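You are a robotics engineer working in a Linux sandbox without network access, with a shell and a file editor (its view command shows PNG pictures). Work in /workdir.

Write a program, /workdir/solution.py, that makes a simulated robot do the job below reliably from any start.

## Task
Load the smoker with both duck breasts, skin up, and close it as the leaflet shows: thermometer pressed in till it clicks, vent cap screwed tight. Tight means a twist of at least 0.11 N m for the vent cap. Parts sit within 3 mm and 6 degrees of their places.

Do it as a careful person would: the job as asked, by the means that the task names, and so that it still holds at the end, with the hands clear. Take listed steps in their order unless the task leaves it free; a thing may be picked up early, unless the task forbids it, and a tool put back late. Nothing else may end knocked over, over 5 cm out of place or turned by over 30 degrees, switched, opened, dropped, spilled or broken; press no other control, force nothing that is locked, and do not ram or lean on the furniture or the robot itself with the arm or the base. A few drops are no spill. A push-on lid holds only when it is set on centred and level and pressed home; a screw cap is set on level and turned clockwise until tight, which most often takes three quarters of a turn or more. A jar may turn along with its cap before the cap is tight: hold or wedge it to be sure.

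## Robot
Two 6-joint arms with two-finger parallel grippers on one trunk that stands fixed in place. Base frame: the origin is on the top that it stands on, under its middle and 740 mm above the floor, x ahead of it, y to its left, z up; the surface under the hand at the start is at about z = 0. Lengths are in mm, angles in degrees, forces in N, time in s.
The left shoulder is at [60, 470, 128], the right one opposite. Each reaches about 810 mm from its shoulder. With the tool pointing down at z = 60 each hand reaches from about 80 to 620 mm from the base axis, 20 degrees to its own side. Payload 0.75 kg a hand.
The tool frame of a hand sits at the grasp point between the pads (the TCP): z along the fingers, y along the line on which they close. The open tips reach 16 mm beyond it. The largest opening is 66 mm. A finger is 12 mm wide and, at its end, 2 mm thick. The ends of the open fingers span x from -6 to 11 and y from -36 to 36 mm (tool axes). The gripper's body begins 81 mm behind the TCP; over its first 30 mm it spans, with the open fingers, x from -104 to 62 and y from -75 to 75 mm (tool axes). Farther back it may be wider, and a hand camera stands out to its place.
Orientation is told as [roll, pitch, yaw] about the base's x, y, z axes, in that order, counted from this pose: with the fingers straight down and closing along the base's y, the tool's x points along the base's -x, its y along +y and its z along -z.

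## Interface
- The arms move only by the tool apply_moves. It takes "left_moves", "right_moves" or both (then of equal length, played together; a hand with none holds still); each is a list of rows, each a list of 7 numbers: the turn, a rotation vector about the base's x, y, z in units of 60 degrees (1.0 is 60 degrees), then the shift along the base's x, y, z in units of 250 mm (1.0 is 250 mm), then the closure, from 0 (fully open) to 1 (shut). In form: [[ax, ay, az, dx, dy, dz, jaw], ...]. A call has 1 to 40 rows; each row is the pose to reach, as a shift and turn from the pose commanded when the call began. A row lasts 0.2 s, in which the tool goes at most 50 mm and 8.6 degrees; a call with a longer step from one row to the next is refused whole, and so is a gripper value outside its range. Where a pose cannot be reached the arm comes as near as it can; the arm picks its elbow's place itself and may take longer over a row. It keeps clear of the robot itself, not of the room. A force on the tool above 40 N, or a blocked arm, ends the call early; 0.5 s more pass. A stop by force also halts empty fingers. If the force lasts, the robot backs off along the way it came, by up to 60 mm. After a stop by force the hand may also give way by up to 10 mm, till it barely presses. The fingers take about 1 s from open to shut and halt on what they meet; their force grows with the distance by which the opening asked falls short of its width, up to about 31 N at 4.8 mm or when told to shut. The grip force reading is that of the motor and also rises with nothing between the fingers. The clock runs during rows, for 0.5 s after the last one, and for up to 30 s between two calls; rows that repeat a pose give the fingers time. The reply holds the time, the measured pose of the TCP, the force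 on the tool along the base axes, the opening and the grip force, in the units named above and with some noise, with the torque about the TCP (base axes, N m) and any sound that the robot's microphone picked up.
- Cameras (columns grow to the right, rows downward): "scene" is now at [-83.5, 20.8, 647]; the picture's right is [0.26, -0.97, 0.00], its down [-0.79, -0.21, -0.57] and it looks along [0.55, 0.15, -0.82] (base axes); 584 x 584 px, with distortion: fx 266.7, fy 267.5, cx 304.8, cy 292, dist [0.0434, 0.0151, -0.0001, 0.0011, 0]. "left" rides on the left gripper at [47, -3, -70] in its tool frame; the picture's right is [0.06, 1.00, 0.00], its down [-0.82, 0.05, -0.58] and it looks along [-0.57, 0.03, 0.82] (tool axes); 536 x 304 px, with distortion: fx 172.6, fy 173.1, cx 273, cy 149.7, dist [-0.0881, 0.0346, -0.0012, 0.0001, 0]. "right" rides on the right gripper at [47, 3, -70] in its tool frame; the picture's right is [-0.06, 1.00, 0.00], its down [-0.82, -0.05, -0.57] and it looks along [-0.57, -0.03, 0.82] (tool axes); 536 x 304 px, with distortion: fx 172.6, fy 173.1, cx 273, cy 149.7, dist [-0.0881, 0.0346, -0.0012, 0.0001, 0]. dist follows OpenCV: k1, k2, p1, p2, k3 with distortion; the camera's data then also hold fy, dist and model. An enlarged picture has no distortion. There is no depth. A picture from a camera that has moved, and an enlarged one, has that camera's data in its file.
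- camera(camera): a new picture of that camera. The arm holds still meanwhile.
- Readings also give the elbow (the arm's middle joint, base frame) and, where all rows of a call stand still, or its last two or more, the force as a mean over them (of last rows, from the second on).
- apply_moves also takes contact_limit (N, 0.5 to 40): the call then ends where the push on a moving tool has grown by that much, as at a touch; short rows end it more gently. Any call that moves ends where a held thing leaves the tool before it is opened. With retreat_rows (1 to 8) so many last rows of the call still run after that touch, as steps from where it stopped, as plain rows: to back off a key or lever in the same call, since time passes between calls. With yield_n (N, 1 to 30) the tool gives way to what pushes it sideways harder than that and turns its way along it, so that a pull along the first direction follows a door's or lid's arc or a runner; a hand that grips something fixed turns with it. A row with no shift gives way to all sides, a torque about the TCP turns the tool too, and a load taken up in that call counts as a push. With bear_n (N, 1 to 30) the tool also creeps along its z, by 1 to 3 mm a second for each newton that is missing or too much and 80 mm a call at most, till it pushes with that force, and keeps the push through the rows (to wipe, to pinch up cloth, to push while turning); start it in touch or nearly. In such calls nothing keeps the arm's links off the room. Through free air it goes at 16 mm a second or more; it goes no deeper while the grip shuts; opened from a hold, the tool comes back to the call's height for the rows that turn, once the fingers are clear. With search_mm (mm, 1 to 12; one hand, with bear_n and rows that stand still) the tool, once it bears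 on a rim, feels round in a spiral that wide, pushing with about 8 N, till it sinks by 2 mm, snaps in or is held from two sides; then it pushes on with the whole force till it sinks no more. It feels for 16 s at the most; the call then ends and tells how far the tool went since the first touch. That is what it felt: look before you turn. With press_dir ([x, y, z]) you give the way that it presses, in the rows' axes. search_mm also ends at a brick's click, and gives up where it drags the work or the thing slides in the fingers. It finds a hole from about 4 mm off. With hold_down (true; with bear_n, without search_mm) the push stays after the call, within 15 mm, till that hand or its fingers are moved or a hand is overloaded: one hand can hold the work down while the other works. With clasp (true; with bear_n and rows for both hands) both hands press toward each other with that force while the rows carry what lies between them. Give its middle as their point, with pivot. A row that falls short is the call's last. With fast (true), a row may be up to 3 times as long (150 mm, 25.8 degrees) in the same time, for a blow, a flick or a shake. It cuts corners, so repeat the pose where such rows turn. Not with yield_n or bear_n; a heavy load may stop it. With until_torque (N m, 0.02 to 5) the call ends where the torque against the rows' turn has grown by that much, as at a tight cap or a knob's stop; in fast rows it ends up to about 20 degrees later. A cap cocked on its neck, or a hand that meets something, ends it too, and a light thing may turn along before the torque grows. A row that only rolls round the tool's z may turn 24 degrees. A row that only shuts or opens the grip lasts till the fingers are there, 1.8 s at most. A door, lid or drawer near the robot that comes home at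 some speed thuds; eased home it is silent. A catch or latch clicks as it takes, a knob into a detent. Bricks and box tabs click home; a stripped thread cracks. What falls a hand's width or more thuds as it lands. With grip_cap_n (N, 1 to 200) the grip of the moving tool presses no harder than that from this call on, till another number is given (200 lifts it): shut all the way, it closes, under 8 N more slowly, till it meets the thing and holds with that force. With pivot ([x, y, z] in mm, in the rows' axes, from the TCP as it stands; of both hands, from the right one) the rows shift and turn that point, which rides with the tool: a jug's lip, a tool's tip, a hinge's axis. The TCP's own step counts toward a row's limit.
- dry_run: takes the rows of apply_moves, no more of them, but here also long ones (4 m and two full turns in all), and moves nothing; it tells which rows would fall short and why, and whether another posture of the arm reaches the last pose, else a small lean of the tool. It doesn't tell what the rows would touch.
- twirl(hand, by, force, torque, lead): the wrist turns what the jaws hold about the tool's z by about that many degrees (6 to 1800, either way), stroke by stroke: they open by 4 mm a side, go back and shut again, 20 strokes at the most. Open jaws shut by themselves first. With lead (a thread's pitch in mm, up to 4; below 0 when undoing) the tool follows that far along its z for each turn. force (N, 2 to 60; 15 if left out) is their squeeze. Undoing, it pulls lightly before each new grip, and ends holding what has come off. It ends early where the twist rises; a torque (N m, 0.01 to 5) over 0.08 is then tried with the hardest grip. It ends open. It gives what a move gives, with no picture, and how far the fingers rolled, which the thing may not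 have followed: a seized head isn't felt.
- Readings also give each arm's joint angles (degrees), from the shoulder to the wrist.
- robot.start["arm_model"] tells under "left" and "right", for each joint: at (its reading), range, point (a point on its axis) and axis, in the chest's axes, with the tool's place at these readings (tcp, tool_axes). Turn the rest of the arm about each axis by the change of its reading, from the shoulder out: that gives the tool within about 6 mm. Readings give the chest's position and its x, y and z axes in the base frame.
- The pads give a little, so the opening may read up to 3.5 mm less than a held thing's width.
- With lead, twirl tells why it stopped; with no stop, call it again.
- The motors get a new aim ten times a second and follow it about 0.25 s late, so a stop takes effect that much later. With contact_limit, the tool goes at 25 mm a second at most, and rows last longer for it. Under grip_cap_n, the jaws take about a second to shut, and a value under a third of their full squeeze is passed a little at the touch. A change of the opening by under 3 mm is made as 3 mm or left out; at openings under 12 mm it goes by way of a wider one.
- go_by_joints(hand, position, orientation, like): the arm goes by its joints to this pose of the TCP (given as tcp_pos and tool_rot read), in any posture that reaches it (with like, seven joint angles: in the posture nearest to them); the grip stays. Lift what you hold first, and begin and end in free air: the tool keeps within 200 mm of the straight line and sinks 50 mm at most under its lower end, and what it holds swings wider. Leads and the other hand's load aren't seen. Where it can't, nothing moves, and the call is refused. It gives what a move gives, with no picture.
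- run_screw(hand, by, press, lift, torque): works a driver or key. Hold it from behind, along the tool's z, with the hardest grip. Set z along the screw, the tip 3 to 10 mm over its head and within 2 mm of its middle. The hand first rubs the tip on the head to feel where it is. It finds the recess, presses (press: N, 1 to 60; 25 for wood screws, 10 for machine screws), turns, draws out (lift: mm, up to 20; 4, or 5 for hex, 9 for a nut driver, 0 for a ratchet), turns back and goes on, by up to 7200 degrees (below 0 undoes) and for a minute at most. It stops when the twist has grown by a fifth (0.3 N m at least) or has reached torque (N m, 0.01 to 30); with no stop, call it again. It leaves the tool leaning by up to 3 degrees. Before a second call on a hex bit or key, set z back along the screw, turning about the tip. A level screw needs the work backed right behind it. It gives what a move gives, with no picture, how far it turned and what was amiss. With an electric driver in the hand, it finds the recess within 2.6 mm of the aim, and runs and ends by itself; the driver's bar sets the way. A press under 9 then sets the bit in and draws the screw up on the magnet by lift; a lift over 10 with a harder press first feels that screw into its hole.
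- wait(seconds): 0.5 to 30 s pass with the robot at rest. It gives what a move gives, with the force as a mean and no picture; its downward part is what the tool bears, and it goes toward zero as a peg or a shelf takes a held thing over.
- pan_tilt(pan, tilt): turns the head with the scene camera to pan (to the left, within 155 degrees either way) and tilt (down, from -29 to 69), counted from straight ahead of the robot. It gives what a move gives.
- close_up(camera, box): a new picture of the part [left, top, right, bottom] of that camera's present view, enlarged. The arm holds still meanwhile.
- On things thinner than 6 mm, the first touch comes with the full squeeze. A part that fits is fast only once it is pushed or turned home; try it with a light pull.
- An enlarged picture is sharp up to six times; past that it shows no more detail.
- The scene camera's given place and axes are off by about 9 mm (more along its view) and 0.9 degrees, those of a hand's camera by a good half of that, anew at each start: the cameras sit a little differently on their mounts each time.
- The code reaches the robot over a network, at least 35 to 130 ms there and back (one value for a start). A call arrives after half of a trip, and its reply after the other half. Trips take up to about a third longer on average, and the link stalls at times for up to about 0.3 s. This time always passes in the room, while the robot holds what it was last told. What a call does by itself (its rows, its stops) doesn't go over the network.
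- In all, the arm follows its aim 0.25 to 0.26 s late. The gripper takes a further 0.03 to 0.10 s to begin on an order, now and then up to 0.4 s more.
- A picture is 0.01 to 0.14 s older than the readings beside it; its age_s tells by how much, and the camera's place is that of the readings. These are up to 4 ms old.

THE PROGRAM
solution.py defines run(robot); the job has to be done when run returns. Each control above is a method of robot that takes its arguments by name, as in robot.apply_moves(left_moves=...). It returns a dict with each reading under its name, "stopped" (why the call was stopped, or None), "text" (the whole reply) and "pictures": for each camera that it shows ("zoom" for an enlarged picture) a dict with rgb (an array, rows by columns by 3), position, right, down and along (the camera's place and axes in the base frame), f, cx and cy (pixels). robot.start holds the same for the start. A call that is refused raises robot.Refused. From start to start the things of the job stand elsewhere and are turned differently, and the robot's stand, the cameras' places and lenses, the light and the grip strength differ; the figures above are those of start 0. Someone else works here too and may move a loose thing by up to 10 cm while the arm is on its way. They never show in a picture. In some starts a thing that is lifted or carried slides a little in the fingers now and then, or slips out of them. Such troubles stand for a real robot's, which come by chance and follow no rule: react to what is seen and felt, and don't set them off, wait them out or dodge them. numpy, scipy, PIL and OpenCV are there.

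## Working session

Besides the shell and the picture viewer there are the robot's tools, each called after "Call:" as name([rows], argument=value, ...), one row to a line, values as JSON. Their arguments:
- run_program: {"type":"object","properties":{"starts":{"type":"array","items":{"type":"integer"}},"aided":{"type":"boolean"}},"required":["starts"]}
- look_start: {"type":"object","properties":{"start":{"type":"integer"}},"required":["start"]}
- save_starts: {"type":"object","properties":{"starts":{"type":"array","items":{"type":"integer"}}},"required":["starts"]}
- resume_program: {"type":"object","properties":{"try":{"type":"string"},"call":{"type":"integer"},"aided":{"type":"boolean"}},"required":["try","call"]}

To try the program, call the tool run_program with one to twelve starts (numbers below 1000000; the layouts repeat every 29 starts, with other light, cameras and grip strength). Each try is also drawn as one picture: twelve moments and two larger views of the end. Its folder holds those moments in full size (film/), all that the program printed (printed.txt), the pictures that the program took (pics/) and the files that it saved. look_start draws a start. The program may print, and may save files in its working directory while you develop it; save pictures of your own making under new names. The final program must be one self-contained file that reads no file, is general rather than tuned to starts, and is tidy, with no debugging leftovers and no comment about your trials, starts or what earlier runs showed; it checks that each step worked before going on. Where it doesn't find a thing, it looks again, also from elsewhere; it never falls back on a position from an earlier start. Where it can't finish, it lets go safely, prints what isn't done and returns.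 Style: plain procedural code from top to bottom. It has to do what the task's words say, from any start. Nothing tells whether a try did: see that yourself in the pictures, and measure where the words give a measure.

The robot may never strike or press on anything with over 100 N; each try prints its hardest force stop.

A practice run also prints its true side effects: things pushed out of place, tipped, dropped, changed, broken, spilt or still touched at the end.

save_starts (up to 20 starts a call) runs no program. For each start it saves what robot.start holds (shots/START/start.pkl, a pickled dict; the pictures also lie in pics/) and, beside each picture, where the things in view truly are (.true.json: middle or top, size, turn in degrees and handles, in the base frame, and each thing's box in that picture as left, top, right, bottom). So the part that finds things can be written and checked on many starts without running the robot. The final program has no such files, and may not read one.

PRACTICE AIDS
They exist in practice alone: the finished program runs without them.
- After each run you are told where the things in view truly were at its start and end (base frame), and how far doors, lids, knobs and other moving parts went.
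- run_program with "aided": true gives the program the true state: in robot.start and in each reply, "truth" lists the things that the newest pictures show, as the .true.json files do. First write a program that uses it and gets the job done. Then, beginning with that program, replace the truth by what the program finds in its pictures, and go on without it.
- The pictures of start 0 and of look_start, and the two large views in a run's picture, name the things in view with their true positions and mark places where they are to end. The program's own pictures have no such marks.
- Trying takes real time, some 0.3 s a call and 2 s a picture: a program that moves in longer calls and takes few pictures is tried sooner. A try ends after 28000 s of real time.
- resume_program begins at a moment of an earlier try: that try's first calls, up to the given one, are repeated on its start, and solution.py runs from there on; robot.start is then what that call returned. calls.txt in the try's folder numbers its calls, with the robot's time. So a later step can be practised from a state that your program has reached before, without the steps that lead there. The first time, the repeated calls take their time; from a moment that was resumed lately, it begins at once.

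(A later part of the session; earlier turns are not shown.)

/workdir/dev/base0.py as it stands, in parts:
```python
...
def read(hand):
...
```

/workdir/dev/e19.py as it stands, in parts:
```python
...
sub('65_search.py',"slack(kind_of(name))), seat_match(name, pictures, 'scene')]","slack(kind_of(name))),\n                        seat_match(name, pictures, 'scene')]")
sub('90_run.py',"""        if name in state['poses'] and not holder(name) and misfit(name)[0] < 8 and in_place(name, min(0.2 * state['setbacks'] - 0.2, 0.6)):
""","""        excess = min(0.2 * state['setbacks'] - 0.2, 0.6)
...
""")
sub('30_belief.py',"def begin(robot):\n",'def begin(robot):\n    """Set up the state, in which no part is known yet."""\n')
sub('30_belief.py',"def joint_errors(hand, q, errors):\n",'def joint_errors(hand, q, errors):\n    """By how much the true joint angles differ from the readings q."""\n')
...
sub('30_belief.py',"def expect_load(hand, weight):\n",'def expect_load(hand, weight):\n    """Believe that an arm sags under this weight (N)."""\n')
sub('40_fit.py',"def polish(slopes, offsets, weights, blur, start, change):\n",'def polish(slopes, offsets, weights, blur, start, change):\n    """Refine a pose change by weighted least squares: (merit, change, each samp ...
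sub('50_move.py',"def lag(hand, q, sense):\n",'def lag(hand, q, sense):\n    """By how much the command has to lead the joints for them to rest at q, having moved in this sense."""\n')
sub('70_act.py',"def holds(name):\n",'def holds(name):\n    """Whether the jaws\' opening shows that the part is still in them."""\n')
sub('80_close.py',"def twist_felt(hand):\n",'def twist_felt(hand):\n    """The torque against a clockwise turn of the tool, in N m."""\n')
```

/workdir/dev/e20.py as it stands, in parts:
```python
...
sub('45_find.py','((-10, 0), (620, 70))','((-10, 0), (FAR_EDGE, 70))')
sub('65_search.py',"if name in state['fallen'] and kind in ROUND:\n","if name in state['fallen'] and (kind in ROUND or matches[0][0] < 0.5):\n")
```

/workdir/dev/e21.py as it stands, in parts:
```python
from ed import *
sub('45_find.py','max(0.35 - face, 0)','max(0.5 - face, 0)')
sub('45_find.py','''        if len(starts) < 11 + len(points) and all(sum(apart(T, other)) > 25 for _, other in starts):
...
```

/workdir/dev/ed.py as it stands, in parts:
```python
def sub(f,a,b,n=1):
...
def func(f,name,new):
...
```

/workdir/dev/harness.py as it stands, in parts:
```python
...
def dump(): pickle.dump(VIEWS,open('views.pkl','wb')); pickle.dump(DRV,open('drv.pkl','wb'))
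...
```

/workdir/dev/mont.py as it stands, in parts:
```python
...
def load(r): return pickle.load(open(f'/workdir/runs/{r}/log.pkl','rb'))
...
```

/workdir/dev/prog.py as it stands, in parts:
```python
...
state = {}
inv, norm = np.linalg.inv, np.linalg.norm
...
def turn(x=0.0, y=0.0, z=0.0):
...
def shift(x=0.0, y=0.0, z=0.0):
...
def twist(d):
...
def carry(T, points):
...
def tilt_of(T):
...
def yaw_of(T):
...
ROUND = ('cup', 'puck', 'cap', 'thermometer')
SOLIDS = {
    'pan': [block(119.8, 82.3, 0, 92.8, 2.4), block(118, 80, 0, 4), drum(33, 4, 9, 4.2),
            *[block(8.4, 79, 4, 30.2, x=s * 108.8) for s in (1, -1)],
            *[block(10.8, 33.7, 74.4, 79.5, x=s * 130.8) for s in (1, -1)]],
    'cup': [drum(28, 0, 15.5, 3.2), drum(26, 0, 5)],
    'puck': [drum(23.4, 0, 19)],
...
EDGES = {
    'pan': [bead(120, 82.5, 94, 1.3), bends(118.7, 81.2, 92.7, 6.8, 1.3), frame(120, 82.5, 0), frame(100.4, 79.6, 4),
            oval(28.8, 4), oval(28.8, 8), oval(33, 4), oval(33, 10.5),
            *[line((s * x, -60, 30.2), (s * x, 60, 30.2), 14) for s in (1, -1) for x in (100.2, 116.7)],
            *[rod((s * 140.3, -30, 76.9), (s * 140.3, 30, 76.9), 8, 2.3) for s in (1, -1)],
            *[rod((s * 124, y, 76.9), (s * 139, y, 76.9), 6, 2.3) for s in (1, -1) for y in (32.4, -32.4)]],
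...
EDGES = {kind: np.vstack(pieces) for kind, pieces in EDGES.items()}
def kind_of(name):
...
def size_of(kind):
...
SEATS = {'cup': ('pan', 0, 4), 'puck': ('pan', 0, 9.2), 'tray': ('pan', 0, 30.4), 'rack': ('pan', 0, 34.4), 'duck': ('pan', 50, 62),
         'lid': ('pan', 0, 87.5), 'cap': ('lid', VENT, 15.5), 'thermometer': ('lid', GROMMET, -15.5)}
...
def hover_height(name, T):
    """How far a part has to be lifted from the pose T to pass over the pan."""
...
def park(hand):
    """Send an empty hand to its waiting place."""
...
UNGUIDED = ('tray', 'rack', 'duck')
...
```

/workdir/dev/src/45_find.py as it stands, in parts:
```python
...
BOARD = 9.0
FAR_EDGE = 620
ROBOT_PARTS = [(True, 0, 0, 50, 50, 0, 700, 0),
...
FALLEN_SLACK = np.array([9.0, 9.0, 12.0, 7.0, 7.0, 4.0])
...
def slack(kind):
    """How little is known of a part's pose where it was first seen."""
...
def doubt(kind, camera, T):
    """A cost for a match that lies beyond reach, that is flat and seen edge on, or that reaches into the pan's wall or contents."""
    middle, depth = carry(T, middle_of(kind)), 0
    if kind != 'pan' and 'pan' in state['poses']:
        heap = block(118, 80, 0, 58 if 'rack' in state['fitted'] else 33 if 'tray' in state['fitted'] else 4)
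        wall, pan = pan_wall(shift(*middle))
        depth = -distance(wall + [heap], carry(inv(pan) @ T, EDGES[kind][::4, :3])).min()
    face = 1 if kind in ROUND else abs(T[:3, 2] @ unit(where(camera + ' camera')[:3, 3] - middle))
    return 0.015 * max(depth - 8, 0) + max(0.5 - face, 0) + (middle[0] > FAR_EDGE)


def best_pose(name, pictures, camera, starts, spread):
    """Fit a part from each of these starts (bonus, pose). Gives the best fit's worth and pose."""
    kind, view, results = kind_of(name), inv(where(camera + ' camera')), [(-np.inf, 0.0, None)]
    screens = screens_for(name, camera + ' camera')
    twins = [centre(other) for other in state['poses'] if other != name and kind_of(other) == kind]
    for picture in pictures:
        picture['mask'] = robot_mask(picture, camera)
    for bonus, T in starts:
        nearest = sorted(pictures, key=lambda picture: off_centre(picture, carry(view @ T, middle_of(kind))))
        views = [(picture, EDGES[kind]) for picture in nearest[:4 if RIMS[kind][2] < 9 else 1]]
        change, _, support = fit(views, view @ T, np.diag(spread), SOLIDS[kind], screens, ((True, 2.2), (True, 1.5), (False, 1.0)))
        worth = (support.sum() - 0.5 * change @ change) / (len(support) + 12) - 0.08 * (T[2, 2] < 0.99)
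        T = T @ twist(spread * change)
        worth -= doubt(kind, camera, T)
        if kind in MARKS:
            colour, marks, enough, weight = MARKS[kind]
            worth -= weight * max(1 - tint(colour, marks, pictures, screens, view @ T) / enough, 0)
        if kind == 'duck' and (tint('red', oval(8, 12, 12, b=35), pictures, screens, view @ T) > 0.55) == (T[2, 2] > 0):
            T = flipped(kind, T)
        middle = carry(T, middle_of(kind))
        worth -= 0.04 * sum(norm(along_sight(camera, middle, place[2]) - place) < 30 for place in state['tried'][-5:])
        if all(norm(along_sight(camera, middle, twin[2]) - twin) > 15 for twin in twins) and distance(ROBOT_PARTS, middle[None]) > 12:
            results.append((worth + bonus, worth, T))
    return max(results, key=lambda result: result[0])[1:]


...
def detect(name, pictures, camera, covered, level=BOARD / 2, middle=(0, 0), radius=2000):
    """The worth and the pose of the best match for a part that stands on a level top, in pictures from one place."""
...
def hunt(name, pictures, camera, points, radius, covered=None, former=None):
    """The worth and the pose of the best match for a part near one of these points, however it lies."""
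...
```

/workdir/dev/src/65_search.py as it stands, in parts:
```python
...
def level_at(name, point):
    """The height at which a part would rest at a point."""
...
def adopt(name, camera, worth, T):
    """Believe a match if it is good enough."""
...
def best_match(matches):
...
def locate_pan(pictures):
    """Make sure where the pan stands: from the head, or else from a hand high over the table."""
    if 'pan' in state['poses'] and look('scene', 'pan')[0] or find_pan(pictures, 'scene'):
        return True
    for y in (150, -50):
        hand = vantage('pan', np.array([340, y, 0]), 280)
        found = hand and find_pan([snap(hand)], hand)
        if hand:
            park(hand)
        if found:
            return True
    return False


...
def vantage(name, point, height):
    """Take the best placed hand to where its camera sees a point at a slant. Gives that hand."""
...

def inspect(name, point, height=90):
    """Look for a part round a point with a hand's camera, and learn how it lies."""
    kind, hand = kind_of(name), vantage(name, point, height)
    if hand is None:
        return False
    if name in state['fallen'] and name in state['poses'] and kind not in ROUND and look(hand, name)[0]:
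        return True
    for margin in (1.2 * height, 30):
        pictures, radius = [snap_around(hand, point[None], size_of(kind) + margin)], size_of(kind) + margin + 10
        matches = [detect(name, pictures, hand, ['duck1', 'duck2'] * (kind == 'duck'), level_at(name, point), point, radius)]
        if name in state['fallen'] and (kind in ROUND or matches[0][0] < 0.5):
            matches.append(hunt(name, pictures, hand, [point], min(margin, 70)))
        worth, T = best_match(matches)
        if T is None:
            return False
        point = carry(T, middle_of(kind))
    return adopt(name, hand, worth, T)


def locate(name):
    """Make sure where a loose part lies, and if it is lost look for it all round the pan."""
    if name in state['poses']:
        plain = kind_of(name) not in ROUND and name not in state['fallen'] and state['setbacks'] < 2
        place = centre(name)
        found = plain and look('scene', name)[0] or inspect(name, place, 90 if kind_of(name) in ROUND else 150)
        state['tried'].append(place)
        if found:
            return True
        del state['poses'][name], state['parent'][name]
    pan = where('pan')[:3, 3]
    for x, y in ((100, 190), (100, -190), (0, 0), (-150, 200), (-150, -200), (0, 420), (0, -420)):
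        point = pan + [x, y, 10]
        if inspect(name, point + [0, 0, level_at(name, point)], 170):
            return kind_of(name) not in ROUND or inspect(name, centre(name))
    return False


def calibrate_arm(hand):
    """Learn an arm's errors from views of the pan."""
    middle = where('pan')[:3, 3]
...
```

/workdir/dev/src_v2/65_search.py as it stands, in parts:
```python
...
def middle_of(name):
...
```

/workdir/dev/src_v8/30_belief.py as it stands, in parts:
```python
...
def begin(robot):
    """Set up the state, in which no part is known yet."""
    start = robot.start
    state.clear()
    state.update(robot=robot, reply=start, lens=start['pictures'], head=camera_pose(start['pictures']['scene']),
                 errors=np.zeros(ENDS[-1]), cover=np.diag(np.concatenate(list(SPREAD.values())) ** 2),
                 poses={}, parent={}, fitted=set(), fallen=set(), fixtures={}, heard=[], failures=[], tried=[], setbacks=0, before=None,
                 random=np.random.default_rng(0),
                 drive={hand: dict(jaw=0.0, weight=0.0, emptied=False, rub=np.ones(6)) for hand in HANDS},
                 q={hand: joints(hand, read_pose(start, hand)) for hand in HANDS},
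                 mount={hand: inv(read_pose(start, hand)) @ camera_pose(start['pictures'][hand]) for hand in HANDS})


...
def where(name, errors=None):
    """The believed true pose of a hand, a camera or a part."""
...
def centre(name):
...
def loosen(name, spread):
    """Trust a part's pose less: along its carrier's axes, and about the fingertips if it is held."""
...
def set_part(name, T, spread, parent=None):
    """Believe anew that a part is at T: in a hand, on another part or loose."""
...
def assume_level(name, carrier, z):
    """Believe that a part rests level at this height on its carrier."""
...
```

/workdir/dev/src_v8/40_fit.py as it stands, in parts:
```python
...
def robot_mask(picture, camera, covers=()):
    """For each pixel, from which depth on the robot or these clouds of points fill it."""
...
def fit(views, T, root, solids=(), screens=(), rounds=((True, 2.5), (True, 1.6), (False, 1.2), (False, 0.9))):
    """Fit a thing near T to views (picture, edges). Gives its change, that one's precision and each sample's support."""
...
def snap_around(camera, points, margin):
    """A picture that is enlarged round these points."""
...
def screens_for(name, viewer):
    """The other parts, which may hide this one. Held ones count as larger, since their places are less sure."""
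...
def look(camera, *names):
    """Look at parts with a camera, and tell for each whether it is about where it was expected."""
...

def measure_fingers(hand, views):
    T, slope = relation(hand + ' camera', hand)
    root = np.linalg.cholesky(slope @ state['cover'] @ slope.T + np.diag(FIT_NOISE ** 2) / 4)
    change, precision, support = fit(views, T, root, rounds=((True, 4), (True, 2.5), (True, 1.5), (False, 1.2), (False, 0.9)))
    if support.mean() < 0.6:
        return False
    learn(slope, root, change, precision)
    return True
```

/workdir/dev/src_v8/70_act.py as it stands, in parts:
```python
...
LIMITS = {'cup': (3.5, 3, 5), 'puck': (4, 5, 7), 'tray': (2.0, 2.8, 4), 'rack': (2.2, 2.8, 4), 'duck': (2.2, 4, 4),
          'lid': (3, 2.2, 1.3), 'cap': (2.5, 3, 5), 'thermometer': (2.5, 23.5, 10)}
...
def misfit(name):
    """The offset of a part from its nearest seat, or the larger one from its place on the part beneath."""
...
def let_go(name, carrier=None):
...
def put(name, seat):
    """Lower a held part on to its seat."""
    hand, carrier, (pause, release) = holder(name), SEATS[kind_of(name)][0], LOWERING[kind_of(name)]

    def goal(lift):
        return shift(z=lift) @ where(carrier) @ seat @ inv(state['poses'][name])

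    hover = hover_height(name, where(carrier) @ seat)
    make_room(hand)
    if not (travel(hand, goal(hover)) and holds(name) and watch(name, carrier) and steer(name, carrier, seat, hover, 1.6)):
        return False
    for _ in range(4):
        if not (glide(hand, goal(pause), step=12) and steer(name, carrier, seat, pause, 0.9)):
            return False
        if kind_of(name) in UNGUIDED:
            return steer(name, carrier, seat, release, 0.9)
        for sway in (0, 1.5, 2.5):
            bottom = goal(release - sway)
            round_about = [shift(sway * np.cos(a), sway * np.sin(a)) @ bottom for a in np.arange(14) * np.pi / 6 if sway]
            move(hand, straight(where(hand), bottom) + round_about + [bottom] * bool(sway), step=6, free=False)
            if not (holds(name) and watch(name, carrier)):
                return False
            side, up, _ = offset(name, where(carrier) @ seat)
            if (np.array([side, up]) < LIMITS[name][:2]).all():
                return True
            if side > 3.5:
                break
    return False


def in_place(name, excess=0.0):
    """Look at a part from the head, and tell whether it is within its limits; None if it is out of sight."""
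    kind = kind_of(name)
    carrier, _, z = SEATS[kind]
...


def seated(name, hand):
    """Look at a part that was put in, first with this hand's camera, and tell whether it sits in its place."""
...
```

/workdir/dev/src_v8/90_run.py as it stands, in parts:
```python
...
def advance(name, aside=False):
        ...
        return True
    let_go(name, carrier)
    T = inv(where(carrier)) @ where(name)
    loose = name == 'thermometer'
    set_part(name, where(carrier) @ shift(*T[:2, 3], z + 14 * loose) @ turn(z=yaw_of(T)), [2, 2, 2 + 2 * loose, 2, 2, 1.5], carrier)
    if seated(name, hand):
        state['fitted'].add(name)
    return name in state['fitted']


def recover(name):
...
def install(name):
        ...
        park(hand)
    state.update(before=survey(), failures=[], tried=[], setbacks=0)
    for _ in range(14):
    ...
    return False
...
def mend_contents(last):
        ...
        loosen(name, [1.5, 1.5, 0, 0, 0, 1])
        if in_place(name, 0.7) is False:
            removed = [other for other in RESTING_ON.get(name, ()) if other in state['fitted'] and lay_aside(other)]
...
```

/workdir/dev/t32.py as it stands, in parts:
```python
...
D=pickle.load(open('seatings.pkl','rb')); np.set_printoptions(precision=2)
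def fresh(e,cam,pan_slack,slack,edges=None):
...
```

```bash
cd /workdir/dev; cat > t38.py <<'E'
from t32 import *
from multiprocessing import Pool
S=[2,2,.3,.2,.2,1.5]
def one(i):
    e=D[i]
    return [e['bel'],fresh(e,'scene',[1.5,1.5,.3,.1,.1,.5],S),fresh(e,'scene',[1.5,1.5,1,.3,.3,.5],S),fresh(e,'hand',[1.5,1.5,1,.3,.3,.5],S),e['true'],e['seat']]
if __name__=='__main__':
    with Pool(os.cpu_count()) as p: R=np.array(p.map(one,range(len(D))))
    pickle.dump(R,open('fresh.pkl','wb'))
    K=np.array([kind_of(e['name']) for e in D])
    for k in UNGUIDED:
        E=R[K==k][:,:4]-R[K==k][:,4:5]; print(k,len(E))
        for t,w in dict(B=[1,0,0,0],H=[0,1,0,0],H2=[0,0,1,0],N=[0,0,0,1],HN=[0,.5,0,.5],H2N=[0,0,.5,.5],BH2=[.5,0,.5,0],BH2N=[1/3,0,1/3,1/3],BHHN=[.25,0,.5,.25],HHN=[0,0,.67,.33]).items():
            X=np.einsum('j,ijk->ik',w,E); print(f'  {t:6s} rms',np.sqrt((X**2).mean(0)),'worst',np.sort(norm(X,axis=1))[-4:])
E
nproc; time python t38.py
```

```text
2
tray 54
  B      rms [0.7  0.66] worst [1.62 1.84 1.91 2.56]
  H      rms [0.7  0.71] worst [1.66 1.77 2.16 2.21]
  H2     rms [0.69 0.75] worst [1.61 1.62 1.7  1.77]
  N      rms [0.99 1.09] worst [3.   3.07 3.3  3.64]
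  HN     rms [0.7  0.74] worst [1.62 1.94 1.97 2.25]
  H2N    rms [0.7  0.76] worst [1.67 1.86 1.91 2.27]
  BH2    rms [0.66 0.68] worst [1.55 1.67 1.71 2.1 ]
  BH2N   rms [0.65 0.69] worst [1.49 1.56 1.78 2.03]
  BHHN   rms [0.64 0.68] worst [1.46 1.47 1.76 1.91]
  HHN    rms [0.66 0.71] worst [1.45 1.56 1.57 2.02]
rack 47
  B      rms [0.91 0.68] worst [1.71 1.84 1.84 2.53]
  H      rms [0.61 0.68] worst [1.66 1.68 1.83 2.19]
  H2     rms [0.53 0.69] worst [1.68 1.73 1.75 2.21]
  N      rms [0.67 0.81] worst [1.8  2.17 2.66 2.79]
  HN     rms [0.51 0.58] worst [1.35 1.42 1.56 1.57]
  H2N    rms [0.48 0.59] worst [1.29 1.43 1.46 1.61]
  BH2    rms [0.68 0.67] worst [1.64 1.71 1.85 2.08]
  BH2N   rms [0.55 0.57] worst [1.36 1.45 1.64 1.69]
  BHHN   rms [0.53 0.59] worst [1.42 1.63 1.66 1.67]
  HHN    rms [0.47 0.59] worst [1.37 1.38 1.66 1.68]
duck 95
  B      rms [0.68 0.81] worst [2.38 2.46 2.77 3.49]
  H      rms [0.75 0.82] worst [2.6  2.7  3.29 4.72]
  H2     rms [0.67 0.81] worst [2.59 2.86 3.22 3.37]
  N      rms [0.74 0.91] worst [2.29 2.42 3.07 3.94]
  HN     rms [0.53 0.78] worst [1.93 2.2  2.21 3.13]
  H2N    rms [0.51 0.78] worst [1.91 2.2  2.25 2.59]
  BH2    rms [0.66 0.79] worst [2.52 2.81 2.87 3.35]
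  BH2N   rms [0.52 0.77] worst [2.02 2.27 2.28 2.75]
  BHHN   rms [0.54 0.77] worst [2.06 2.33 2.55 2.84]
  HHN    rms [0.52 0.77] worst [2.01 2.29 2.61 2.69]
real	0m57.368s
user	1m41.207s
sys	0m8.881s
```

```bash
cd /workdir/dev; sed -n 1,94p src/20_shapes.py; cat off.py | head -60; python - <<'E'
import json,glob
f=sorted(glob.glob('/workdir/runs/030_start380/truth_*.json'))[-1]
for t in json.load(open(f)): print(t)
E
```

```text
# ---------------------------------------------------------------- shapes
# A part's frame lies in the middle of its foot. A solid is (round, x, y, a, b, bottom, top, wall).
# An edge sample is a point, its direction and a radius: with a radius it is a rod's outline.

def block(a, b, bottom, top, wall=0.0, x=0.0, y=0.0):
    return False, x, y, a, b, bottom, top, wall


def drum(r, bottom, top, wall=0.0, x=0.0, b=None):
    return True, x, 0.0, r, b or r, bottom, top, wall


def line(a, b, count, radius=0.0):
    a, b = np.array(a, float), np.array(b, float)
    t = (np.arange(count)[:, None] + 0.5) / count
    return np.c_[a + t * (b - a), np.tile(unit(b - a), (count, 1)), np.full(count, radius)]


def rod(a, b, count, radius):
    return np.vstack([line(a, b, count, radius), line(b, a, count, radius)])


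def oval(a, z, count=36, x=0.0, b=None, power=2.0, radius=0.0):
    b = b or a
    t = np.linspace(0, 2 * np.pi, 721)
    curve = np.c_[np.cos(t), np.sin(t)]
    curve = curve / (abs(curve) ** power).sum(1, keepdims=True) ** (1 / power) * [a, b]
    length = np.r_[0, np.cumsum(norm(np.diff(curve, axis=0), axis=1))]
    i = np.searchsorted(length, (np.arange(count) + 0.5) / count * length[-1])
    return np.c_[curve[i] + [x, 0], np.full(count, z), unit(curve[i + 1] - curve[i - 1]), np.zeros(count), np.full(count, radius)]


def frame(a, b, z, radius=0.0, corner=10.0):
    sides = [line((s * (corner - a), -s * b, z), (s * (a - corner), -s * b, z), 18, radius) for s in (1, -1)]
    ends = [line((s * a, s * (corner - b), z), (s * a, s * (b - corner), z), 14, radius) for s in (1, -1)]
    return np.vstack(sides + ends)


def bead(a, b, top, radius):
    return np.vstack([frame(a - radius, b - radius, top - radius, s * radius) for s in (1, -1)])


def bends(a, b, z, corner, radius):
    arcs = np.vstack([oval(corner, z, 12, radius=s * radius) for s in (1, -1)])
    arcs[:, :2] += np.sign(arcs[:, :2]) * [a - corner, b - corner]
    return arcs


def upright(r, bottom, top, count=4, x=0.0, y=0.0):
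    return rod((x, y, bottom), (x, y, top), count, r)


VENT, GROMMET = -88.3, 98.5
ROUND = ('cup', 'puck', 'cap', 'thermometer')
SOLIDS = {
    'pan': [block(119.8, 82.3, 0, 92.8, 2.4), block(118, 80, 0, 4), drum(33, 4, 9, 4.2),
            *[block(8.4, 79, 4, 30.2, x=s * 108.8) for s in (1, -1)],
            *[block(10.8, 33.7, 74.4, 79.5, x=s * 130.8) for s in (1, -1)]],
    'cup': [drum(28, 0, 15.5, 3.2), drum(26, 0, 5)],
    'puck': [drum(23.4, 0, 19)],
    'tray': [block(112.8, 75.1, 0, 11.5, 2.2), block(112, 74, 0, 3), drum(8.8, 3, 20)],
    'rack': [block(5, 22, 46, 56)],
    'duck': [drum(27, 4, 13.5, b=60.3), drum(22, 0, 19, b=53), drum(14, 19, 26, b=40)],
    'lid': [block(120, 82.5, 7, 10.7), block(116, 78.5, 0, 7), drum(18.3, 21.5, 36), drum(9, 10, 22), drum(10.5, 10, 25, 3.7, VENT),
            drum(10, 10, 16, 7, GROMMET)],
    'cap': [drum(15.8, 0, 16.7)],
    'thermometer': [drum(22, 39, 49.7), drum(9, 33, 39), drum(2.4, 2, 33)],
    'holder': [drum(13, 0, 34)],
}
EDGES = {
    'pan': [bead(120, 82.5, 94, 1.3), bends(118.7, 81.2, 92.7, 6.8, 1.3), frame(120, 82.5, 0), frame(100.4, 79.6, 4),
            oval(28.8, 4), oval(28.8, 8), oval(33, 4), oval(33, 10.5),
            *[line((s * x, -60, 30.2), (s * x, 60, 30.2), 14) for s in (1, -1) for x in (100.2, 116.7)],
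            *[rod((s * 140.3, -30, 76.9), (s * 140.3, 30, 76.9), 8, 2.3) for s in (1, -1)],
            *[rod((s * 124, y, 76.9), (s * 139, y, 76.9), 6, 2.3) for s in (1, -1) for y in (32.4, -32.4)]],
    'cup': [oval(28, 15.7), oval(24.5, 14.9), oval(24.5, 5), oval(28, 0), upright(28, 1, 15)],
    'puck': [oval(23.4, 19), oval(23.4, 0), upright(23.4, 1, 18)],
    'tray': [bead(113, 75.3, 12.8, 1.3), frame(109.7, 72, 3.5), frame(112.6, 74.9, 0),
             oval(7.8, 20, 20, radius=1), oval(8.8, 3, 20), upright(8.8, 4, 19)],
    'rack': [bead(101.4, 65.6, 25.3, 2), rod((0, -20, 51.3), (0, 20, 51.3), 12, 5.7),
             *[rod((x, -55, 23.3), (x, 55, 23.3), 4, 1.3) for x in (np.arange(10) - 4.5) * 18.2],
             *[upright(2, 2, 19, 3, x, y) for x in (-99, 99) for y in (-55, 55)]],
    'duck': [oval(27.3, 13.5, 72, b=60.6, power=2.4), oval(27.3, 5.3, 40, b=60.6, power=2.4)],
    'lid': [frame(120, 82.5, 10.7), frame(120, 82.5, 7), oval(16.5, 35.3, 28, radius=2), oval(18.5, 21.8, 28), upright(18.5, 23, 34),
            oval(10.6, 25, 16, VENT), oval(6.7, 25.3, 16, VENT), oval(10.6, 10.7, 16, VENT),
            oval(10.1, 17, 16, GROMMET), oval(2.7, 16, 10, GROMMET), oval(10, 10.7, 16, GROMMET)],
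    'cap': [oval(15.8, 16.7), oval(15.8, 0), upright(15.8, 1, 15)],
    'thermometer': [oval(22, 49.7), oval(22, 39), oval(19.8, 50), upright(22, 40, 49, 3), oval(9, 33, 16), upright(2.45, 6, 31, 10)],
    'holder': [oval(13, 34, 24), oval(13, 0, 24), upright(13, 2, 32, 8)],
}
EDGES = {kind: np.vstack(pieces) for kind, pieces in EDGES.items()}


def kind_of(name):
# offline helpers
import os; os.environ['OMP_NUM_THREADS']=os.environ['OPENBLAS_NUM_THREADS']='1'
import sys,pickle,time,types,glob,json
import numpy as np, cv2
import prog as P
from prog import *
from mont import mont,lab,load,load2,pic
np.set_printoptions(precision=1,suppress=True,linewidth=200)
NAMES={'smoker pan':'pan','steel cup':'cup','oak chip puck':'puck','drip tray':'tray','wire rack':'rack','duck breast':'duck','smoker lid':'lid','dial thermometer':'thermometer','vent cap':'cap'}
def truepose(t,az=None):
    R=turn(z=t['yaw'])
    if t['tilt']>170: R=R@turn(x=180)
    return shift(*t['centre'])@R@shift(z=-t['size'][2]/2)
def truths(tr):
    out={}
    for t in tr:
        n=NAMES.get(t['name'])
        if n=='duck': n='duck2' if 'duck1' in out else 'duck1'
        if n: out[n]=t
    return out
def overlay(p,kind,T,screens=(),im=None,col=(0,0,255),sc=1,g=.7,edges=None):
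    if im is None: im=cv2.resize((255*(p['rgb'][:,:,::-1]/255.)**g).astype(np.uint8),None,fx=sc,fy=sc,interpolation=cv2.INTER_CUBIC)
    _,px,_=samples(p,P.EDGES[kind] if edges is None else edges,P.SOLIDS.get(kind,()),screens,T)
    for u in px: cv2.circle(im,tuple(np.round(((u+.5)*sc-.5)*8).astype(int)),8,col,-1,cv2.LINE_AA,3)
    return im
def fake(run):
    s=int(run.split('start')[1]); 
    st=pickle.load(open(f'/workdir/shots/{s%29}/start.pkl','rb'))
    for c in('scene','left','right'):
        j=json.load(open(f'/workdir/runs/{run}/pics/000_{c}.json')); st['pictures'][c].update({k:j[k] for k in('f','cx','cy') if k in j})
    begin(types.SimpleNamespace(start=st)); return st
def enter(p):
    state['reply']=p['r']
    for h in HANDS: note_joints(h,joints(h,read_pose(p['r'],h)))
    if p['cam']=='scene': state['head']=camera_pose(p)
    else: note_joints(p['cam'],joints(p['cam'],camera_pose(p)@inv(state['mount'][p['cam']])))
def plot(panels,out='a',W=1200,H=170,grid=0.5):
    ims=[]
    for series in panels:
        im=np.full((H,W,3),255,np.uint8); al=np.concatenate([np.ravel(s) for s in series]); lo,hi=np.nanmin(al),np.nanmax(al); lo-=.05*(hi-lo)+1e-6; hi+=.05*(hi-lo)
        Y=lambda v:int(H-(v-lo)/(hi-lo)*H)
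        for g in np.arange(np.ceil(lo/grid)*grid,hi,grid): cv2.line(im,(0,Y(g)),(W,Y(g)),(220,220,220)); cv2.putText(im,f'{g:.1f}',(0,Y(g)),0,.35,(0,0,0))
        for s,c in zip(series,[(0,0,0),(0,0,255),(255,0,0),(0,160,0),(200,0,200),(0,150,200)]):
            pts=np.array([(30+(W-40)*i//max(len(s)-1,1),Y(v)) for i,v in enumerate(s)]); cv2.polylines(im,[pts],False,c,1,cv2.LINE_AA)
            for q in pts: cv2.circle(im,tuple(q),2,c,-1)
        im[-1]=0; ims.append(im)
    cv2.imwrite(f'/workdir/view/{out}.png',np.vstack(ims))
{'name': 'smoker pan', 'centre': [348.0, 236.0, 47.0], 'size': [284.0, 165.0, 94.0], 'yaw': -160.0, 'tilt': 0, 'foot_top_z': [0.0, 94.0]}
{'name': 'steel cup', 'centre': [349.0, 236.0, 12.0], 'size': [56.0, 56.0, 16.0], 'yaw': -115.0, 'tilt': 0, 'foot_top_z': [4.0, 20.0]}
{'name': 'oak chip puck', 'centre': [458.0, 437.0, 19.0], 'size': [47.0, 47.0, 19.0], 'yaw': -20.0, 'tilt': 0, 'foot_top_z': [9.0, 28.0]}
{'name': 'drip tray', 'centre': [242.0, 627.0, 20.0], 'size': [226.0, 151.0, 21.0], 'yaw': -10.0, 'tilt': 0, 'foot_top_z': [9.0, 30.0]}
{'name': 'wire rack', 'centre': [460.0, 610.0, 37.0], 'size': [203.0, 130.0, 56.0], 'yaw': -90.0, 'tilt': 0, 'foot_top_z': [9.0, 65.0]}
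{'name': 'duck breast', 'centre': [309.0, -28.0, 22.0], 'size': [55.0, 122.0, 26.0], 'yaw': -171.0, 'tilt': 0, 'foot_top_z': [9.0, 35.0]}
{'name': 'duck breast', 'centre': [280.0, -155.0, 22.0], 'size': [55.0, 122.0, 26.0], 'yaw': -93.0, 'tilt': 0, 'foot_top_z': [9.0, 35.0]}
{'name': 'smoker lid', 'centre': [443.0, -90.0, 29.0], 'size': [240.0, 165.0, 39.0], 'yaw': -90.0, 'tilt': 0, 'foot_top_z': [9.0, 48.0]}
{'name': 'dial thermometer', 'centre': [263.0, -230.0, 35.0], 'size': [44.0, 44.0, 50.0], 'yaw': -90.0, 'tilt': 0, 'foot_top_z': [10.0, 60.0]}
{'name': 'vent cap', 'centre': [182.0, -33.0, 9.0], 'size': [32.0, 32.0, 17.0], 'yaw': 52.0, 'tilt': 0, 'foot_top_z': [0.0, 17.0]}
{'name': 'blue tea towel', 'centre': [324.0, -389.0, 27.0], 'corners': [[188.0, -376.0, 10.0], [459.0, -451.0, 16.0], [464.0, -375.0, 4.0], [218.0, -320.0, 1.0]], 'top_z': 80.0, 'own_corners': [[218.0, -320.0, 1.0], [353.0, -393.0, 1.0], [464.0, -375.0, 4.0], [229.0, -360.0, 38.0]], 'lies_open': 0.15}
{'name': 'rack board', 'centre': [373.0, 565.0, 5.0], 'size': [330.0, 310.0, 9.0], 'yaw': -90.0, 'tilt': 0, 'foot_top_z': [0.0, 9.0]}
```

```bash
cd /workdir/dev; cat > t39.py <<'E'
from vv import *
np.set_printoptions(precision=2)
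R=[]
for d in sorted(sum((glob.glob(f'/workdir/runs/{p}_start*') for p in ('026','027','028','030')),[])):
    try: L=open(d+'/log.txt').read().split('\n')
    except: continue
    for i,l in enumerate(L):
        w=l.split()
        if len(w)>3 and w[1]=='SEATED' and w[2][:4]=='duck':
            c=[(np.array(m.split()[3:5],float),np.array(m.split('believed')[1].split()[:2],float),float(m.split('yaw ')[1].split()[0])) for m in L[i+1:i+3] if ' TRUE duck' in m]
            if not c: continue
            t,b,y=min(c,key=lambda x:norm(x[0]-x[1]))
            if norm(t-b)<5: R.append((int(d.split('start')[1])%29,*(turn(z=-y)[:2,:2]@(b-t)),y,*(b-t)))
R=np.array(R); print('own frame mean',R[:,1:3].mean(0),'sd',R[:,1:3].std(0)); print('pan frame',R[:,4:].mean(0),R[:,4:].std(0))
for s in (0,1):
    m=(abs(R[:,3])>90)==s; print(s,m.sum(),R[m,1:3].mean(0),R[m,1:3].std(0), ((R[m,3]+90)%180-90).mean())
print(R[np.argsort(-abs(R[:,2]))[:12]])
E
python t39.py
```

```text
own frame mean [0.16 0.09] sd [0.65 0.81]
pan frame [ 0.17 -0.07] [0.66 0.8 ]
0 53 [ 0.26 -0.  ] [0.77 0.8 ] -1.4528301886792452
1 42 [0.04 0.22] [0.44 0.8 ] -0.40476190476190477
[[  23.      0.3     2.2  -180.     -0.3    -2.2 ]
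 [   8.      2.74   -2.16   11.      3.1    -1.6 ]
 [  23.     -0.07    1.8  -179.      0.1    -1.8 ]
 [  17.      0.      1.7    -0.      0.      1.7 ]
 [   8.      2.23   -1.65   11.      2.5    -1.2 ]
 [   8.     -0.08    1.4  -179.      0.1    -1.4 ]
 [  23.     -0.38   -1.31   -1.     -0.4    -1.3 ]
 [   8.      1.99   -1.3    11.      2.2    -0.9 ]
 [  18.      0.2     1.3   180.     -0.2    -1.3 ]
 [   3.     -0.3    -1.3   180.      0.3     1.3 ]
 [  12.      0.22    1.3     1.      0.2     1.3 ]
 [   0.      0.38    1.21  179.     -0.4    -1.2 ]]
```

```bash
cd /workdir/dev; cat tl.py; python tl.py 034_455 140 420 | cut -c1-160 | head -120; head -40 ../runs/034_start455/printed.txt
```

```text
# python tl.py RUN_START t0 t1: timeline of an unlogged run (picture numbers, camera, place)
from rs import *
run=sys.argv[1].replace('_','_start'); t0,t1=map(float,sys.argv[2:4])
C=[l.split() for l in open(f'/workdir/runs/{run}/calls.txt')]; k=0; out=[]; last=None
for c in C:
    if c[3]!='close_up': continue
    k+=1
    if not t0<=float(c[1])<=t1: continue
    F=picture.__defaults__[0]; run in F or picture(run,1); j=json.load(open(F[run][k-1][:-3]+'json')); p=np.round(j['position']).astype(int)
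    key='S' if p[2]>600 else '%d,%d,%d'%tuple(p)
    if key==last: out[-1][2]+=1
    else: out.append([f'#{k}/c{c[0]}/t{float(c[1]):.0f}',key,1])
    last=key
print('  '.join(f'{a}:{b}'+(f'x{n}' if n>1 else '') for a,b,n in out))
#82/c148/t143:Sx10  #92/c160/t148:245,454,171  #93/c162/t150:249,457,132  #94/c164/t151:249,456,100  #95/c167/t154:249,456,129  #96/c169/t159:317,107,196  #97/c
The smoker is loaded and closed.
```

```bash
cd /workdir/dev; python tl.py 034_455 140 420 | fold -w 200; cat rs.py; cat exp15.py; ls ../runs/034_start455
```

```text
#82/c148/t143:Sx10  #92/c160/t148:245,454,171  #93/c162/t150:249,457,132  #94/c164/t151:249,456,100  #95/c167/t154:249,456,129  #96/c169/t159:317,107,196  #97/c170/t159:S  #98/c173/t161:317,106,191  #
99/c174/t161:S  #100/c181/t167:316,107,125  #101/c182/t167:S  #102/c186/t169:318,106,120  #103/c187/t170:S  #104/c192/t173:317,105,120  #105/c193/t173:S  #106/c197/t178:318,106,190  #107/c200/t183:Sx2
1  #128/c223/t194:309,95,187  #129/c225/t195:306,97,150  #130/c227/t197:308,97,119  #131/c234/t204:306,97,196  #132/c236/t206:307,99,196  #133/c237/t206:S  #134/c242/t209:307,98,192  #135/c243/t209:S 
 #136/c252/t217:308,100,126  #137/c253/t217:S  #138/c261/t223:307,99,124  #139/c262/t223:S  #140/c269/t228:306,99,121  #141/c270/t228:S  #142/c278/t234:305,98,123  #143/c279/t234:S  #144/c287/t239:306
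,98,121  #145/c288/t240:S  #146/c292/t244:306,99,196  #147/c295/t249:Sx20  #167/c317/t258:270,181,255x3  #170/c322/t265:303,100,192  #171/c324/t267:308,98,151  #172/c326/t268:306,98,119  #173/c329/t27
3:304,99,195  #174/c331/t274:308,101,194  #175/c332/t274:S  #176/c335/t276:306,99,191  #177/c336/t276:S  #178/c343/t282:306,100,124  #179/c344/t283:S  #180/c348/t285:307,99,121  #181/c349/t285:S  #182
/c351/t286:306,98,121  #183/c352/t287:S  #184/c356/t291:306,99,197  #185/c359/t296:Sx20  #205/c381/t306:268,182,256x3  #208/c386/t313:303,99,191  #209/c388/t315:307,100,151  #210/c390/t316:307,99,122 
 #211/c394/t321:304,98,199  #212/c396/t323:306,100,200  #213/c397/t323:S  #214/c401/t326:306,98,197  #215/c402/t326:S  #216/c411/t333:306,99,131  #217/c412/t333:S  #218/c414/t334:304,98,131  #219/c415
/t335:S  #220/c421/t339:305,98,127  #221/c422/t339:S  #222/c426/t344:305,98,198  #223/c429/t349:Sx20  #243/c451/t358:268,186,257x2  #245/c453/t362:268,184,258  #246/c456/t366:303,103,188  #247/c459/t3
68:308,100,151  #248/c461/t370:306,97,119  #249/c466/t376:305,100,195  #250/c468/t378:306,101,193  #251/c469/t378:S  #252/c473/t380:307,101,190  #253/c474/t381:S  #254/c478/t384:307,101,123  #255/c479
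/t384:S  #256/c486/t389:306,101,118  #257/c487/t390:S  #258/c491/t394:305,100,195  #259/c494/t399:Sx11  #270/c507/t405:421,458,198  #271/c510/t407:418,459,162  #272/c512/t408:414,459,165  #273/c514/t4
10:415,457,132  #274/c517/t413:414,457,163  #275/c519/t418:315,103,224  #276/c520/t418:S
# restore a pickled state of a run
from off import *
def restore(run,tag):
    f=sorted(glob.glob(f'/workdir/runs/{run}/state_{tag}*.pkl'))[0]; S=pickle.load(open(f,'rb')); fake(run); args=S.pop('args',None); state.update(S); return args
def picture(run,no,F={}):
    if run not in F: F[run]=sorted(glob.glob(f'/workdir/runs/{run}/pics/*_zoom.png'),key=lambda f:int(f.split('/')[-1].split('_')[0]))
    f=F[run][no-1]; p=json.load(open(f[:-3]+'json')); p['rgb']=cv2.imread(f)[:,:,::-1].copy(); p['no']=no; return p
def why(name,inverted=False,top=12):
    src=where(name); wide,narrow=(gripper_cloud(w) for w in grip_of(name,np.eye(4)@DOWN)[2:]); out=[]
    for h in HANDS:
        for g,e in grasps(kind_of(name),inverted):
            T=src@g; s=max(strain(h,p) for p in (T,shift(z=hover_height(name,src))@T,T@shift(z=-45)))
            if s==np.inf or tilt_of(T@DOWN)>75: continue
            c=clearance(h,wide,[T@shift(z=-z) for z in (0,20,45)]+[shift(z=30)@T],[name],[(BULK[kind_of(name)],src)])
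            out.append((c.min(),h,tilt_of(T@DOWN),tilt_of(g@DOWN),s,c,T[:3,3]))
    for o in sorted(out,key=lambda o:-o[0])[:top]: print(o[1],'tool tilt %.0f lean %.0f strain %.1f'%o[2:5],o[5],o[6])
def why2(name,inverted=False,top=8):
    src=where(name); wide=gripper_cloud(grip_of(name,DOWN)[2]); out=[]
    for h in HANDS:
        for g,e in grasps(kind_of(name),inverted,True):
            T=src@g; s=max(strain(h,p) for p in (T,shift(z=hover_height(name,src))@T,T@shift(z=-45)))
            if s==np.inf: continue
            poses=[T@shift(z=-z) for z in (0,20,45)]+[shift(z=30)@T]; ex=[(BULK[kind_of(name)],src),pan_wall(T)]
            out.append((clearance(h,wide,poses,[name],ex).min(),h,T,g,poses,ex))
    for c,h,T,g,poses,ex in sorted(out,key=lambda o:-o[0])[:top]:
        per=np.array([clearance(h,p[None],poses,[name],ex) for p in wide]); i,j=np.unravel_index(per.argmin(),per.shape)
        print(h,'c %.1f tool tilt %.0f'%(c,tilt_of(T@DOWN)),g[:3,3],'worst',wide[i],j,'pan frame',carry(inv(where('pan'))@poses[j],wide[i,:3]))
# resume helper: parts in FIT are in their seats, NAME has fallen near POINT
from harness import *
import harness,traceback
from rs import picture
RUN,FIT,NAME,POINT,BEFORE=eval(open('/workdir/dev/exp15.txt').read())
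def run(robot):
    wrap('seated',lambda r,*a: report(robot,a[0])); wrap('recover',lambda r,*a: report(robot,a[0],1e4))
    try:
        st=dict(robot.start); st['pictures']=pickle.load(open(f"/workdir/shots/{int(RUN.split('start')[1])%29}/start.pkl",'rb'))['pictures']
        for c in st['pictures']: st['pictures'][c]={**st['pictures'][c],**robot.camera(camera=c)['pictures'][c]}
        begin(types.SimpleNamespace(start=st)); state['robot']=robot
        order=P.SEARCH_ORDER; P.SEARCH_ORDER=[n for n in order if n not in FIT and n!=NAME]; P.prepare(); P.SEARCH_ORDER=order
        for n,near in FIT.items():
            T=min((where(SEATS[kind_of(n)][0])@s for s in seats(n)),key=lambda T:norm(T[:2,3]-near)); set_part(n,T,[1]*6,SEATS[kind_of(n)][0]); state['fitted'].add(n)
        set_part(NAME,shift(*POINT),FALLEN_SLACK); state['fallen'].add(NAME); state['before']=[picture(RUN,k) for k in BEFORE]
        P.recover(NAME); sv=P.survey; old=state['before']
        def once(): P.survey=sv; return old
        P.survey=once; P.install(NAME); pr('MEND?',P.mend_contents(NAME)); report(robot)
    except Exception: pr(traceback.format_exc())
    pr('END',sorted(state['fitted']),f'cpu {time.process_time():.0f}'); dump()
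calls.txt
film
film.png
pics
printed.txt
solution.py
```

```bash
cd /workdir/dev; cp -r src src_v9; cat ed.py; cat > e22.py <<'E'
from ed import *
sub('30_belief.py',"""                 random=np.random.default_rng(0),
""","""                 aim=np.zeros(2), random=np.random.default_rng(0),
""")
sub('40_fit.py',"""def measure_fingers(hand, views):""",'''def level_places(camera, name):
    """Where one new picture alone puts a part that rests level in the pan: a list of that place, empty if it isn't seen."""
    viewer = camera + ' camera'
    picture = snap_around(camera, carry(where('pan'), EDGES['pan'][::4, :3]), 18)
    picture['mask'] = robot_mask(picture, camera)
    own = inv(where('pan')) @ where(name)
    own, poses = shift(*own[:2, 3], SEATS[kind_of(name)][2]) @ turn(z=yaw_of(own)), []
    for part, spread in (('pan', [1.5, 1.5, 1, 0.3, 0.3, 0.5]), (name, [2, 2, 0.3, 0.2, 0.2, 1.5])):
        T, kind = poses[0] @ own if poses else inv(where(viewer)) @ where('pan'), kind_of(part)
        change, _, support = fit([(picture, EDGES[kind])], T, np.diag(spread), SOLIDS[kind], screens_for(part, viewer))
        if len(support) < 20 or support.mean() < 0.42:
            return []
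        poses.append(T @ twist(spread * change))
    return [(inv(poses[0]) @ poses[1])[:2, 3]]


def measure_fingers(hand, views):''')
func('70_act.py','in_place','''def in_place(name, excess=0.0, places=()):
    """Look at a part from the head, and tell whether it is within its limits; None if it is out of sight.

    A part that rests level is taken to be at the mean of its believed place, the one seen now and these other places.
    """
    kind = kind_of(name)
    carrier, _, z = SEATS[kind]
    seen = look('scene', carrier, name)[1]
    if kind in UNGUIDED and abs(misfit(name)[1]) < 4.5 and tilt_of(where(name)) < 6:
        assume_level(name, carrier, z)
        loosen(name, [1.5, 1.5, 0, 0, 0, 1])
        look('scene', carrier, name)
        T = inv(where(carrier)) @ where(name)
        place = np.mean([T[:2, 3], *level_places('scene', name), *places], 0)
        set_part(name, where(carrier) @ shift(*place, z) @ turn(z=yaw_of(T)), [0.7, 0.7, 0.4, 0.25, 0.25, 0.5], carrier)
    within = (misfit(name) - [excess, 0, 0] < LIMITS[kind]).all() and misfit(name)[1] > -6
    return seen if within else False
''')
sub('70_act.py',"""    park(hand)
    far = in_place(name)
""","""    places = level_places(hand, name) if near and kind_of(name) in UNGUIDED else []
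    park(hand)
    far = in_place(name, places=places)
""")
sub('70_act.py','''    hover = hover_height(name, where(carrier) @ seat)
''','''    seat = shift(*state['aim']) @ seat
    hover = hover_height(name, where(carrier) @ seat)
''')
sub('90_run.py',"""    let_go(name, carrier)
    T = inv(where(carrier)) @ where(name)
    loose = name == 'thermometer'
    set_part(name, where(carrier) @ shift(*T[:2, 3], z + 14 * loose) @ turn(z=yaw_of(T)), [2, 2, 2 + 2 * loose, 2, 2, 1.5], carrier)
    if seated(name, hand):
        state['fitted'].add(name)
    return name in state['fitted']
""","""    let_go(name, carrier)
    own, loose = state['poses'][name], name == 'thermometer'
    set_part(name, where(carrier) @ shift(*own[:2, 3], z + 14 * loose) @ turn(z=yaw_of(own)), [2, 2, 2 + 2 * loose, 2, 2, 1.5], carrier)
    if seated(name, hand):
        state['fitted'].add(name)
    elif kind_of(name) in UNGUIDED and misfit(name)[0] < 6:
        state['aim'] = np.clip(state['aim'] - 0.4 * (state['poses'][name] - T)[:2, 3], -2.5, 2.5)
    return name in state['fitted']
""")
sub('90_run.py',"tried=[], setbacks=0)","tried=[], setbacks=0, aim=np.zeros(2))")
sub('90_run.py',"if in_place(name, 0.7) is False:","if in_place(name, 0.7 if state['setbacks'] else 1.3) is False:")
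sub('45_find.py',"FAR_EDGE = 620","NEAR_EDGE, FAR_EDGE = -20, 620")
sub('45_find.py',"(middle[0] > FAR_EDGE)","(not NEAR_EDGE < middle[0] < FAR_EDGE)")
sub('45_find.py',"state['tried'][-5:]","state['tried'][-6:]")
func('65_search.py','inspect','''def inspect(name, point, height=90):
    """Look for a part round a point with a hand's camera, and learn how it lies."""
    kind, hand, fallen = kind_of(name), vantage(name, point, height), name in state['fallen']
    if hand is None:
        return False
    expected = [(0, where(name))] if name in state['poses'] else []
    if fallen and expected and kind not in ROUND and look(hand, name)[0]:
        return True
    for margin in (1.2 * height, 30):
        pictures, radius = [snap_around(hand, point[None], size_of(kind) + margin)], size_of(kind) + margin + 10
        matches = [detect(name, pictures, hand, ['duck1', 'duck2'] * (kind == 'duck'), level_at(name, point), point, radius),
                   best_pose(name, pictures, hand, expected, slack(kind))]
        if fallen and kind in ROUND or (fallen or expected) and best_match(matches)[0] < 0.5:
            matches.append(hunt(name, pictures, hand, [point], min(margin, 70)))
        worth, T = best_match(matches)
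        if T is None:
            return False
        point, expected = carry(T, middle_of(kind)), [(0, T)] if worth > 0.5 or expected else []
    return adopt(name, hand, worth, T)
''')
func('65_search.py','locate','''def locate(name):
    """Make sure where a loose part lies, and if it is lost look for it all round the pan."""
    former = where(name) if name in state['poses'] else None
    if former is not None:
        plain = kind_of(name) not in ROUND and name not in state['fallen'] and state['setbacks'] < 2
        place = centre(name)
        found = plain and look('scene', name)[0] or inspect(name, place, 90 if kind_of(name) in ROUND else 150)
        state['tried'] += [place] * (1 if found else 3)
        if found:
            return True
        del state['poses'][name], state['parent'][name]
    pan = where('pan')[:3, 3]
    for x, y in ((100, 190), (100, -190), (0, 0), (-150, 200), (-150, -200), (0, 420), (0, -420)):
        point = pan + [x, y, 10]
        if inspect(name, point + [0, 0, level_at(name, point)], 170):
            return kind_of(name) not in ROUND or inspect(name, centre(name))
    if former is not None:
        set_part(name, former, FALLEN_SLACK)
    return False
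''')
E
python e22.py && ./build.sh && cat build.sh t_ins.py
```

```text
def sub(f,a,b,n=1):
    p='/workdir/dev/src/'+f; s=open(p).read()
    assert s.count(a)>=1 and (n==0 or s.count(a)==n),(f,a[:60],s.count(a)); open(p,'w').write(s.replace(a,b))
def func(f,name,new):
    import re
    p='/workdir/dev/src/'+f; s=open(p).read(); m=re.search(r'^def %s\(.*?(?=^\S|\Z)'%name,s,re.S|re.M); assert m,name
    open(p,'w').write(s[:m.start()]+(new.strip('\n')+'\n\n\n' if new else '')+s[m.end():])
#!/bin/bash
cd /workdir/dev; cat src/*.py > prog.py
from ins import *
from sur import tiles
ims=[]
for i,run in enumerate(R23):
    L,tr=load23(run); tiles(run); out=f"{int(run.split('start')[1])%29:2d}"
    for p in L:
        n=p['tag']
        if n not in tr or p['cam']=='scene': continue
        state['head']=p['C']; k=kind_of(n); t=tr[n]; t0=time.time()
        c=np.array(t['centre'],float); u=project(p,carry(inv(p['C']),c))
        # coarse point from wide picture
        w=[q for q in L if q['tag']==n+'w'][0]; m=w['mask']; rm=P.robot_mask; P.robot_mask=lambda pic,cam,covers=(): pic['mask']
        R=detect(n,[p],'scene',4.5,c[:2],60); P.robot_mask=rm
        _,T,worth,score=R[0]; cc=carry(T,np.array([0,0,t['size'][2]/2]))
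        bad=abs(tilt_of(T)-t['tilt'])>5
        out+=f" | {n[:4]} {worth:.2f} {tilt_of(T):.0f}/{t['tilt']:.0f}{'!!' if bad else ''} {norm(cc-c):.0f}"
        if bad: im=overlay(p,k,inv(p['C'])@T,g=1); cv2.putText(im,f"{i} {n} {tilt_of(T):.0f}/{t['tilt']}",(2,14),0,.5,(0,255,255),1); ims.append(im)
    print(out,flush=True)
if ims: mont(ims,4,'a',.8)
```

```bash
cd /workdir/dev; cat t35.py t36.py | head -70; tail -5 ../runs/034_start439/calls.txt; cat ../runs/034_start439/printed.txt
```

```text
from off import *
R=[]
for d in sorted(glob.glob('/workdir/runs/%s_*'%sys.argv[1])):
    L=[l.split() for l in open(d+'/log.txt')]; cur={}
    for w in L:
        if len(w)<2: continue
        if w[1]=='MODE': cur={'m':int(w[2]),'F':np.nan}
        if w[1]=='LAND': cur['F']=float(w[-1][:-1])
        if w[1]=='off' and 'pre' not in cur: cur['bel']=np.array(w[7:9],float); cur['up']=float(w[4])
        if w[1]=='PUT': cur['put']=w[3]
        if w[1]=='SEATED': cur['seated']=w[4]
        if w[1]=='TRUE' and w[2]=='tray' and cur.get('put')=='True':
            k='post' if 'seated' in cur else 'pre'; cur[k]=np.array(w[3:6],float)
            if k=='post': cur['est']=np.array(w[12:14],float); R.append((d[-3:],cur)); cur={}
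for m in range(3):
    X=np.array([np.r_[c['bel'],c['pre'],c['post'][:2],c['est'],c['F'],int(s)] for s,c in R if c['m']==m])
    print('mode',m,len(X),'rms believed %.2f true pre %.2f post %.2f shift %.2f esterr %.2f'%tuple(np.sqrt((v**2).mean()) for v in (X[:,:2],X[:,2:4],X[:,5:7],X[:,5:7]-X[:,2:4],X[:,7:9]-X[:,5:7])))
    print('  post',np.sort(norm(X[:,5:7],axis=1))); print('  zpre',X[:,4]); print('  F',X[:,9])
from off import *
import re,collections
for run in sys.argv[1:]:
    Q=collections.defaultdict(list)
    for d in glob.glob(f'/workdir/runs/{run}_*'):
        V=pickle.load(open(d+'/views.pkl','rb')); held={(v['no'],v['name']):v['held'] for v in V}
        for l in open(d+'/log.txt'):
            m=re.search(r'see#(\d+) (\w) (\w+) (\w+) q(\S+) n(\d+)',l)
            if m and int(m[6])>=30: Q[kind_of(m[3]),'s' if m[2]=='s' else 'h',bool(held.get((int(m[1]),m[3])))].append((float(m[5]),m[4]=='FAIL'))
    print(run,' | '.join(f"{k[0][:3]}/{k[1]}{'H' if k[2] else ''} {np.percentile([q for q,_ in v],5):.2f} {np.median([q for q,_ in v]):.2f} f{sum(f for _,f in v)}/{len(v)}" for k,v in sorted(Q.items())))
1423 2114.8 s close_up
1424 2114.9 s close_up
1425 2115.0 s close_up
1426 2115.1 s close_up
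1427 2145.2 s close_up
Not done: thermometer, cap
```

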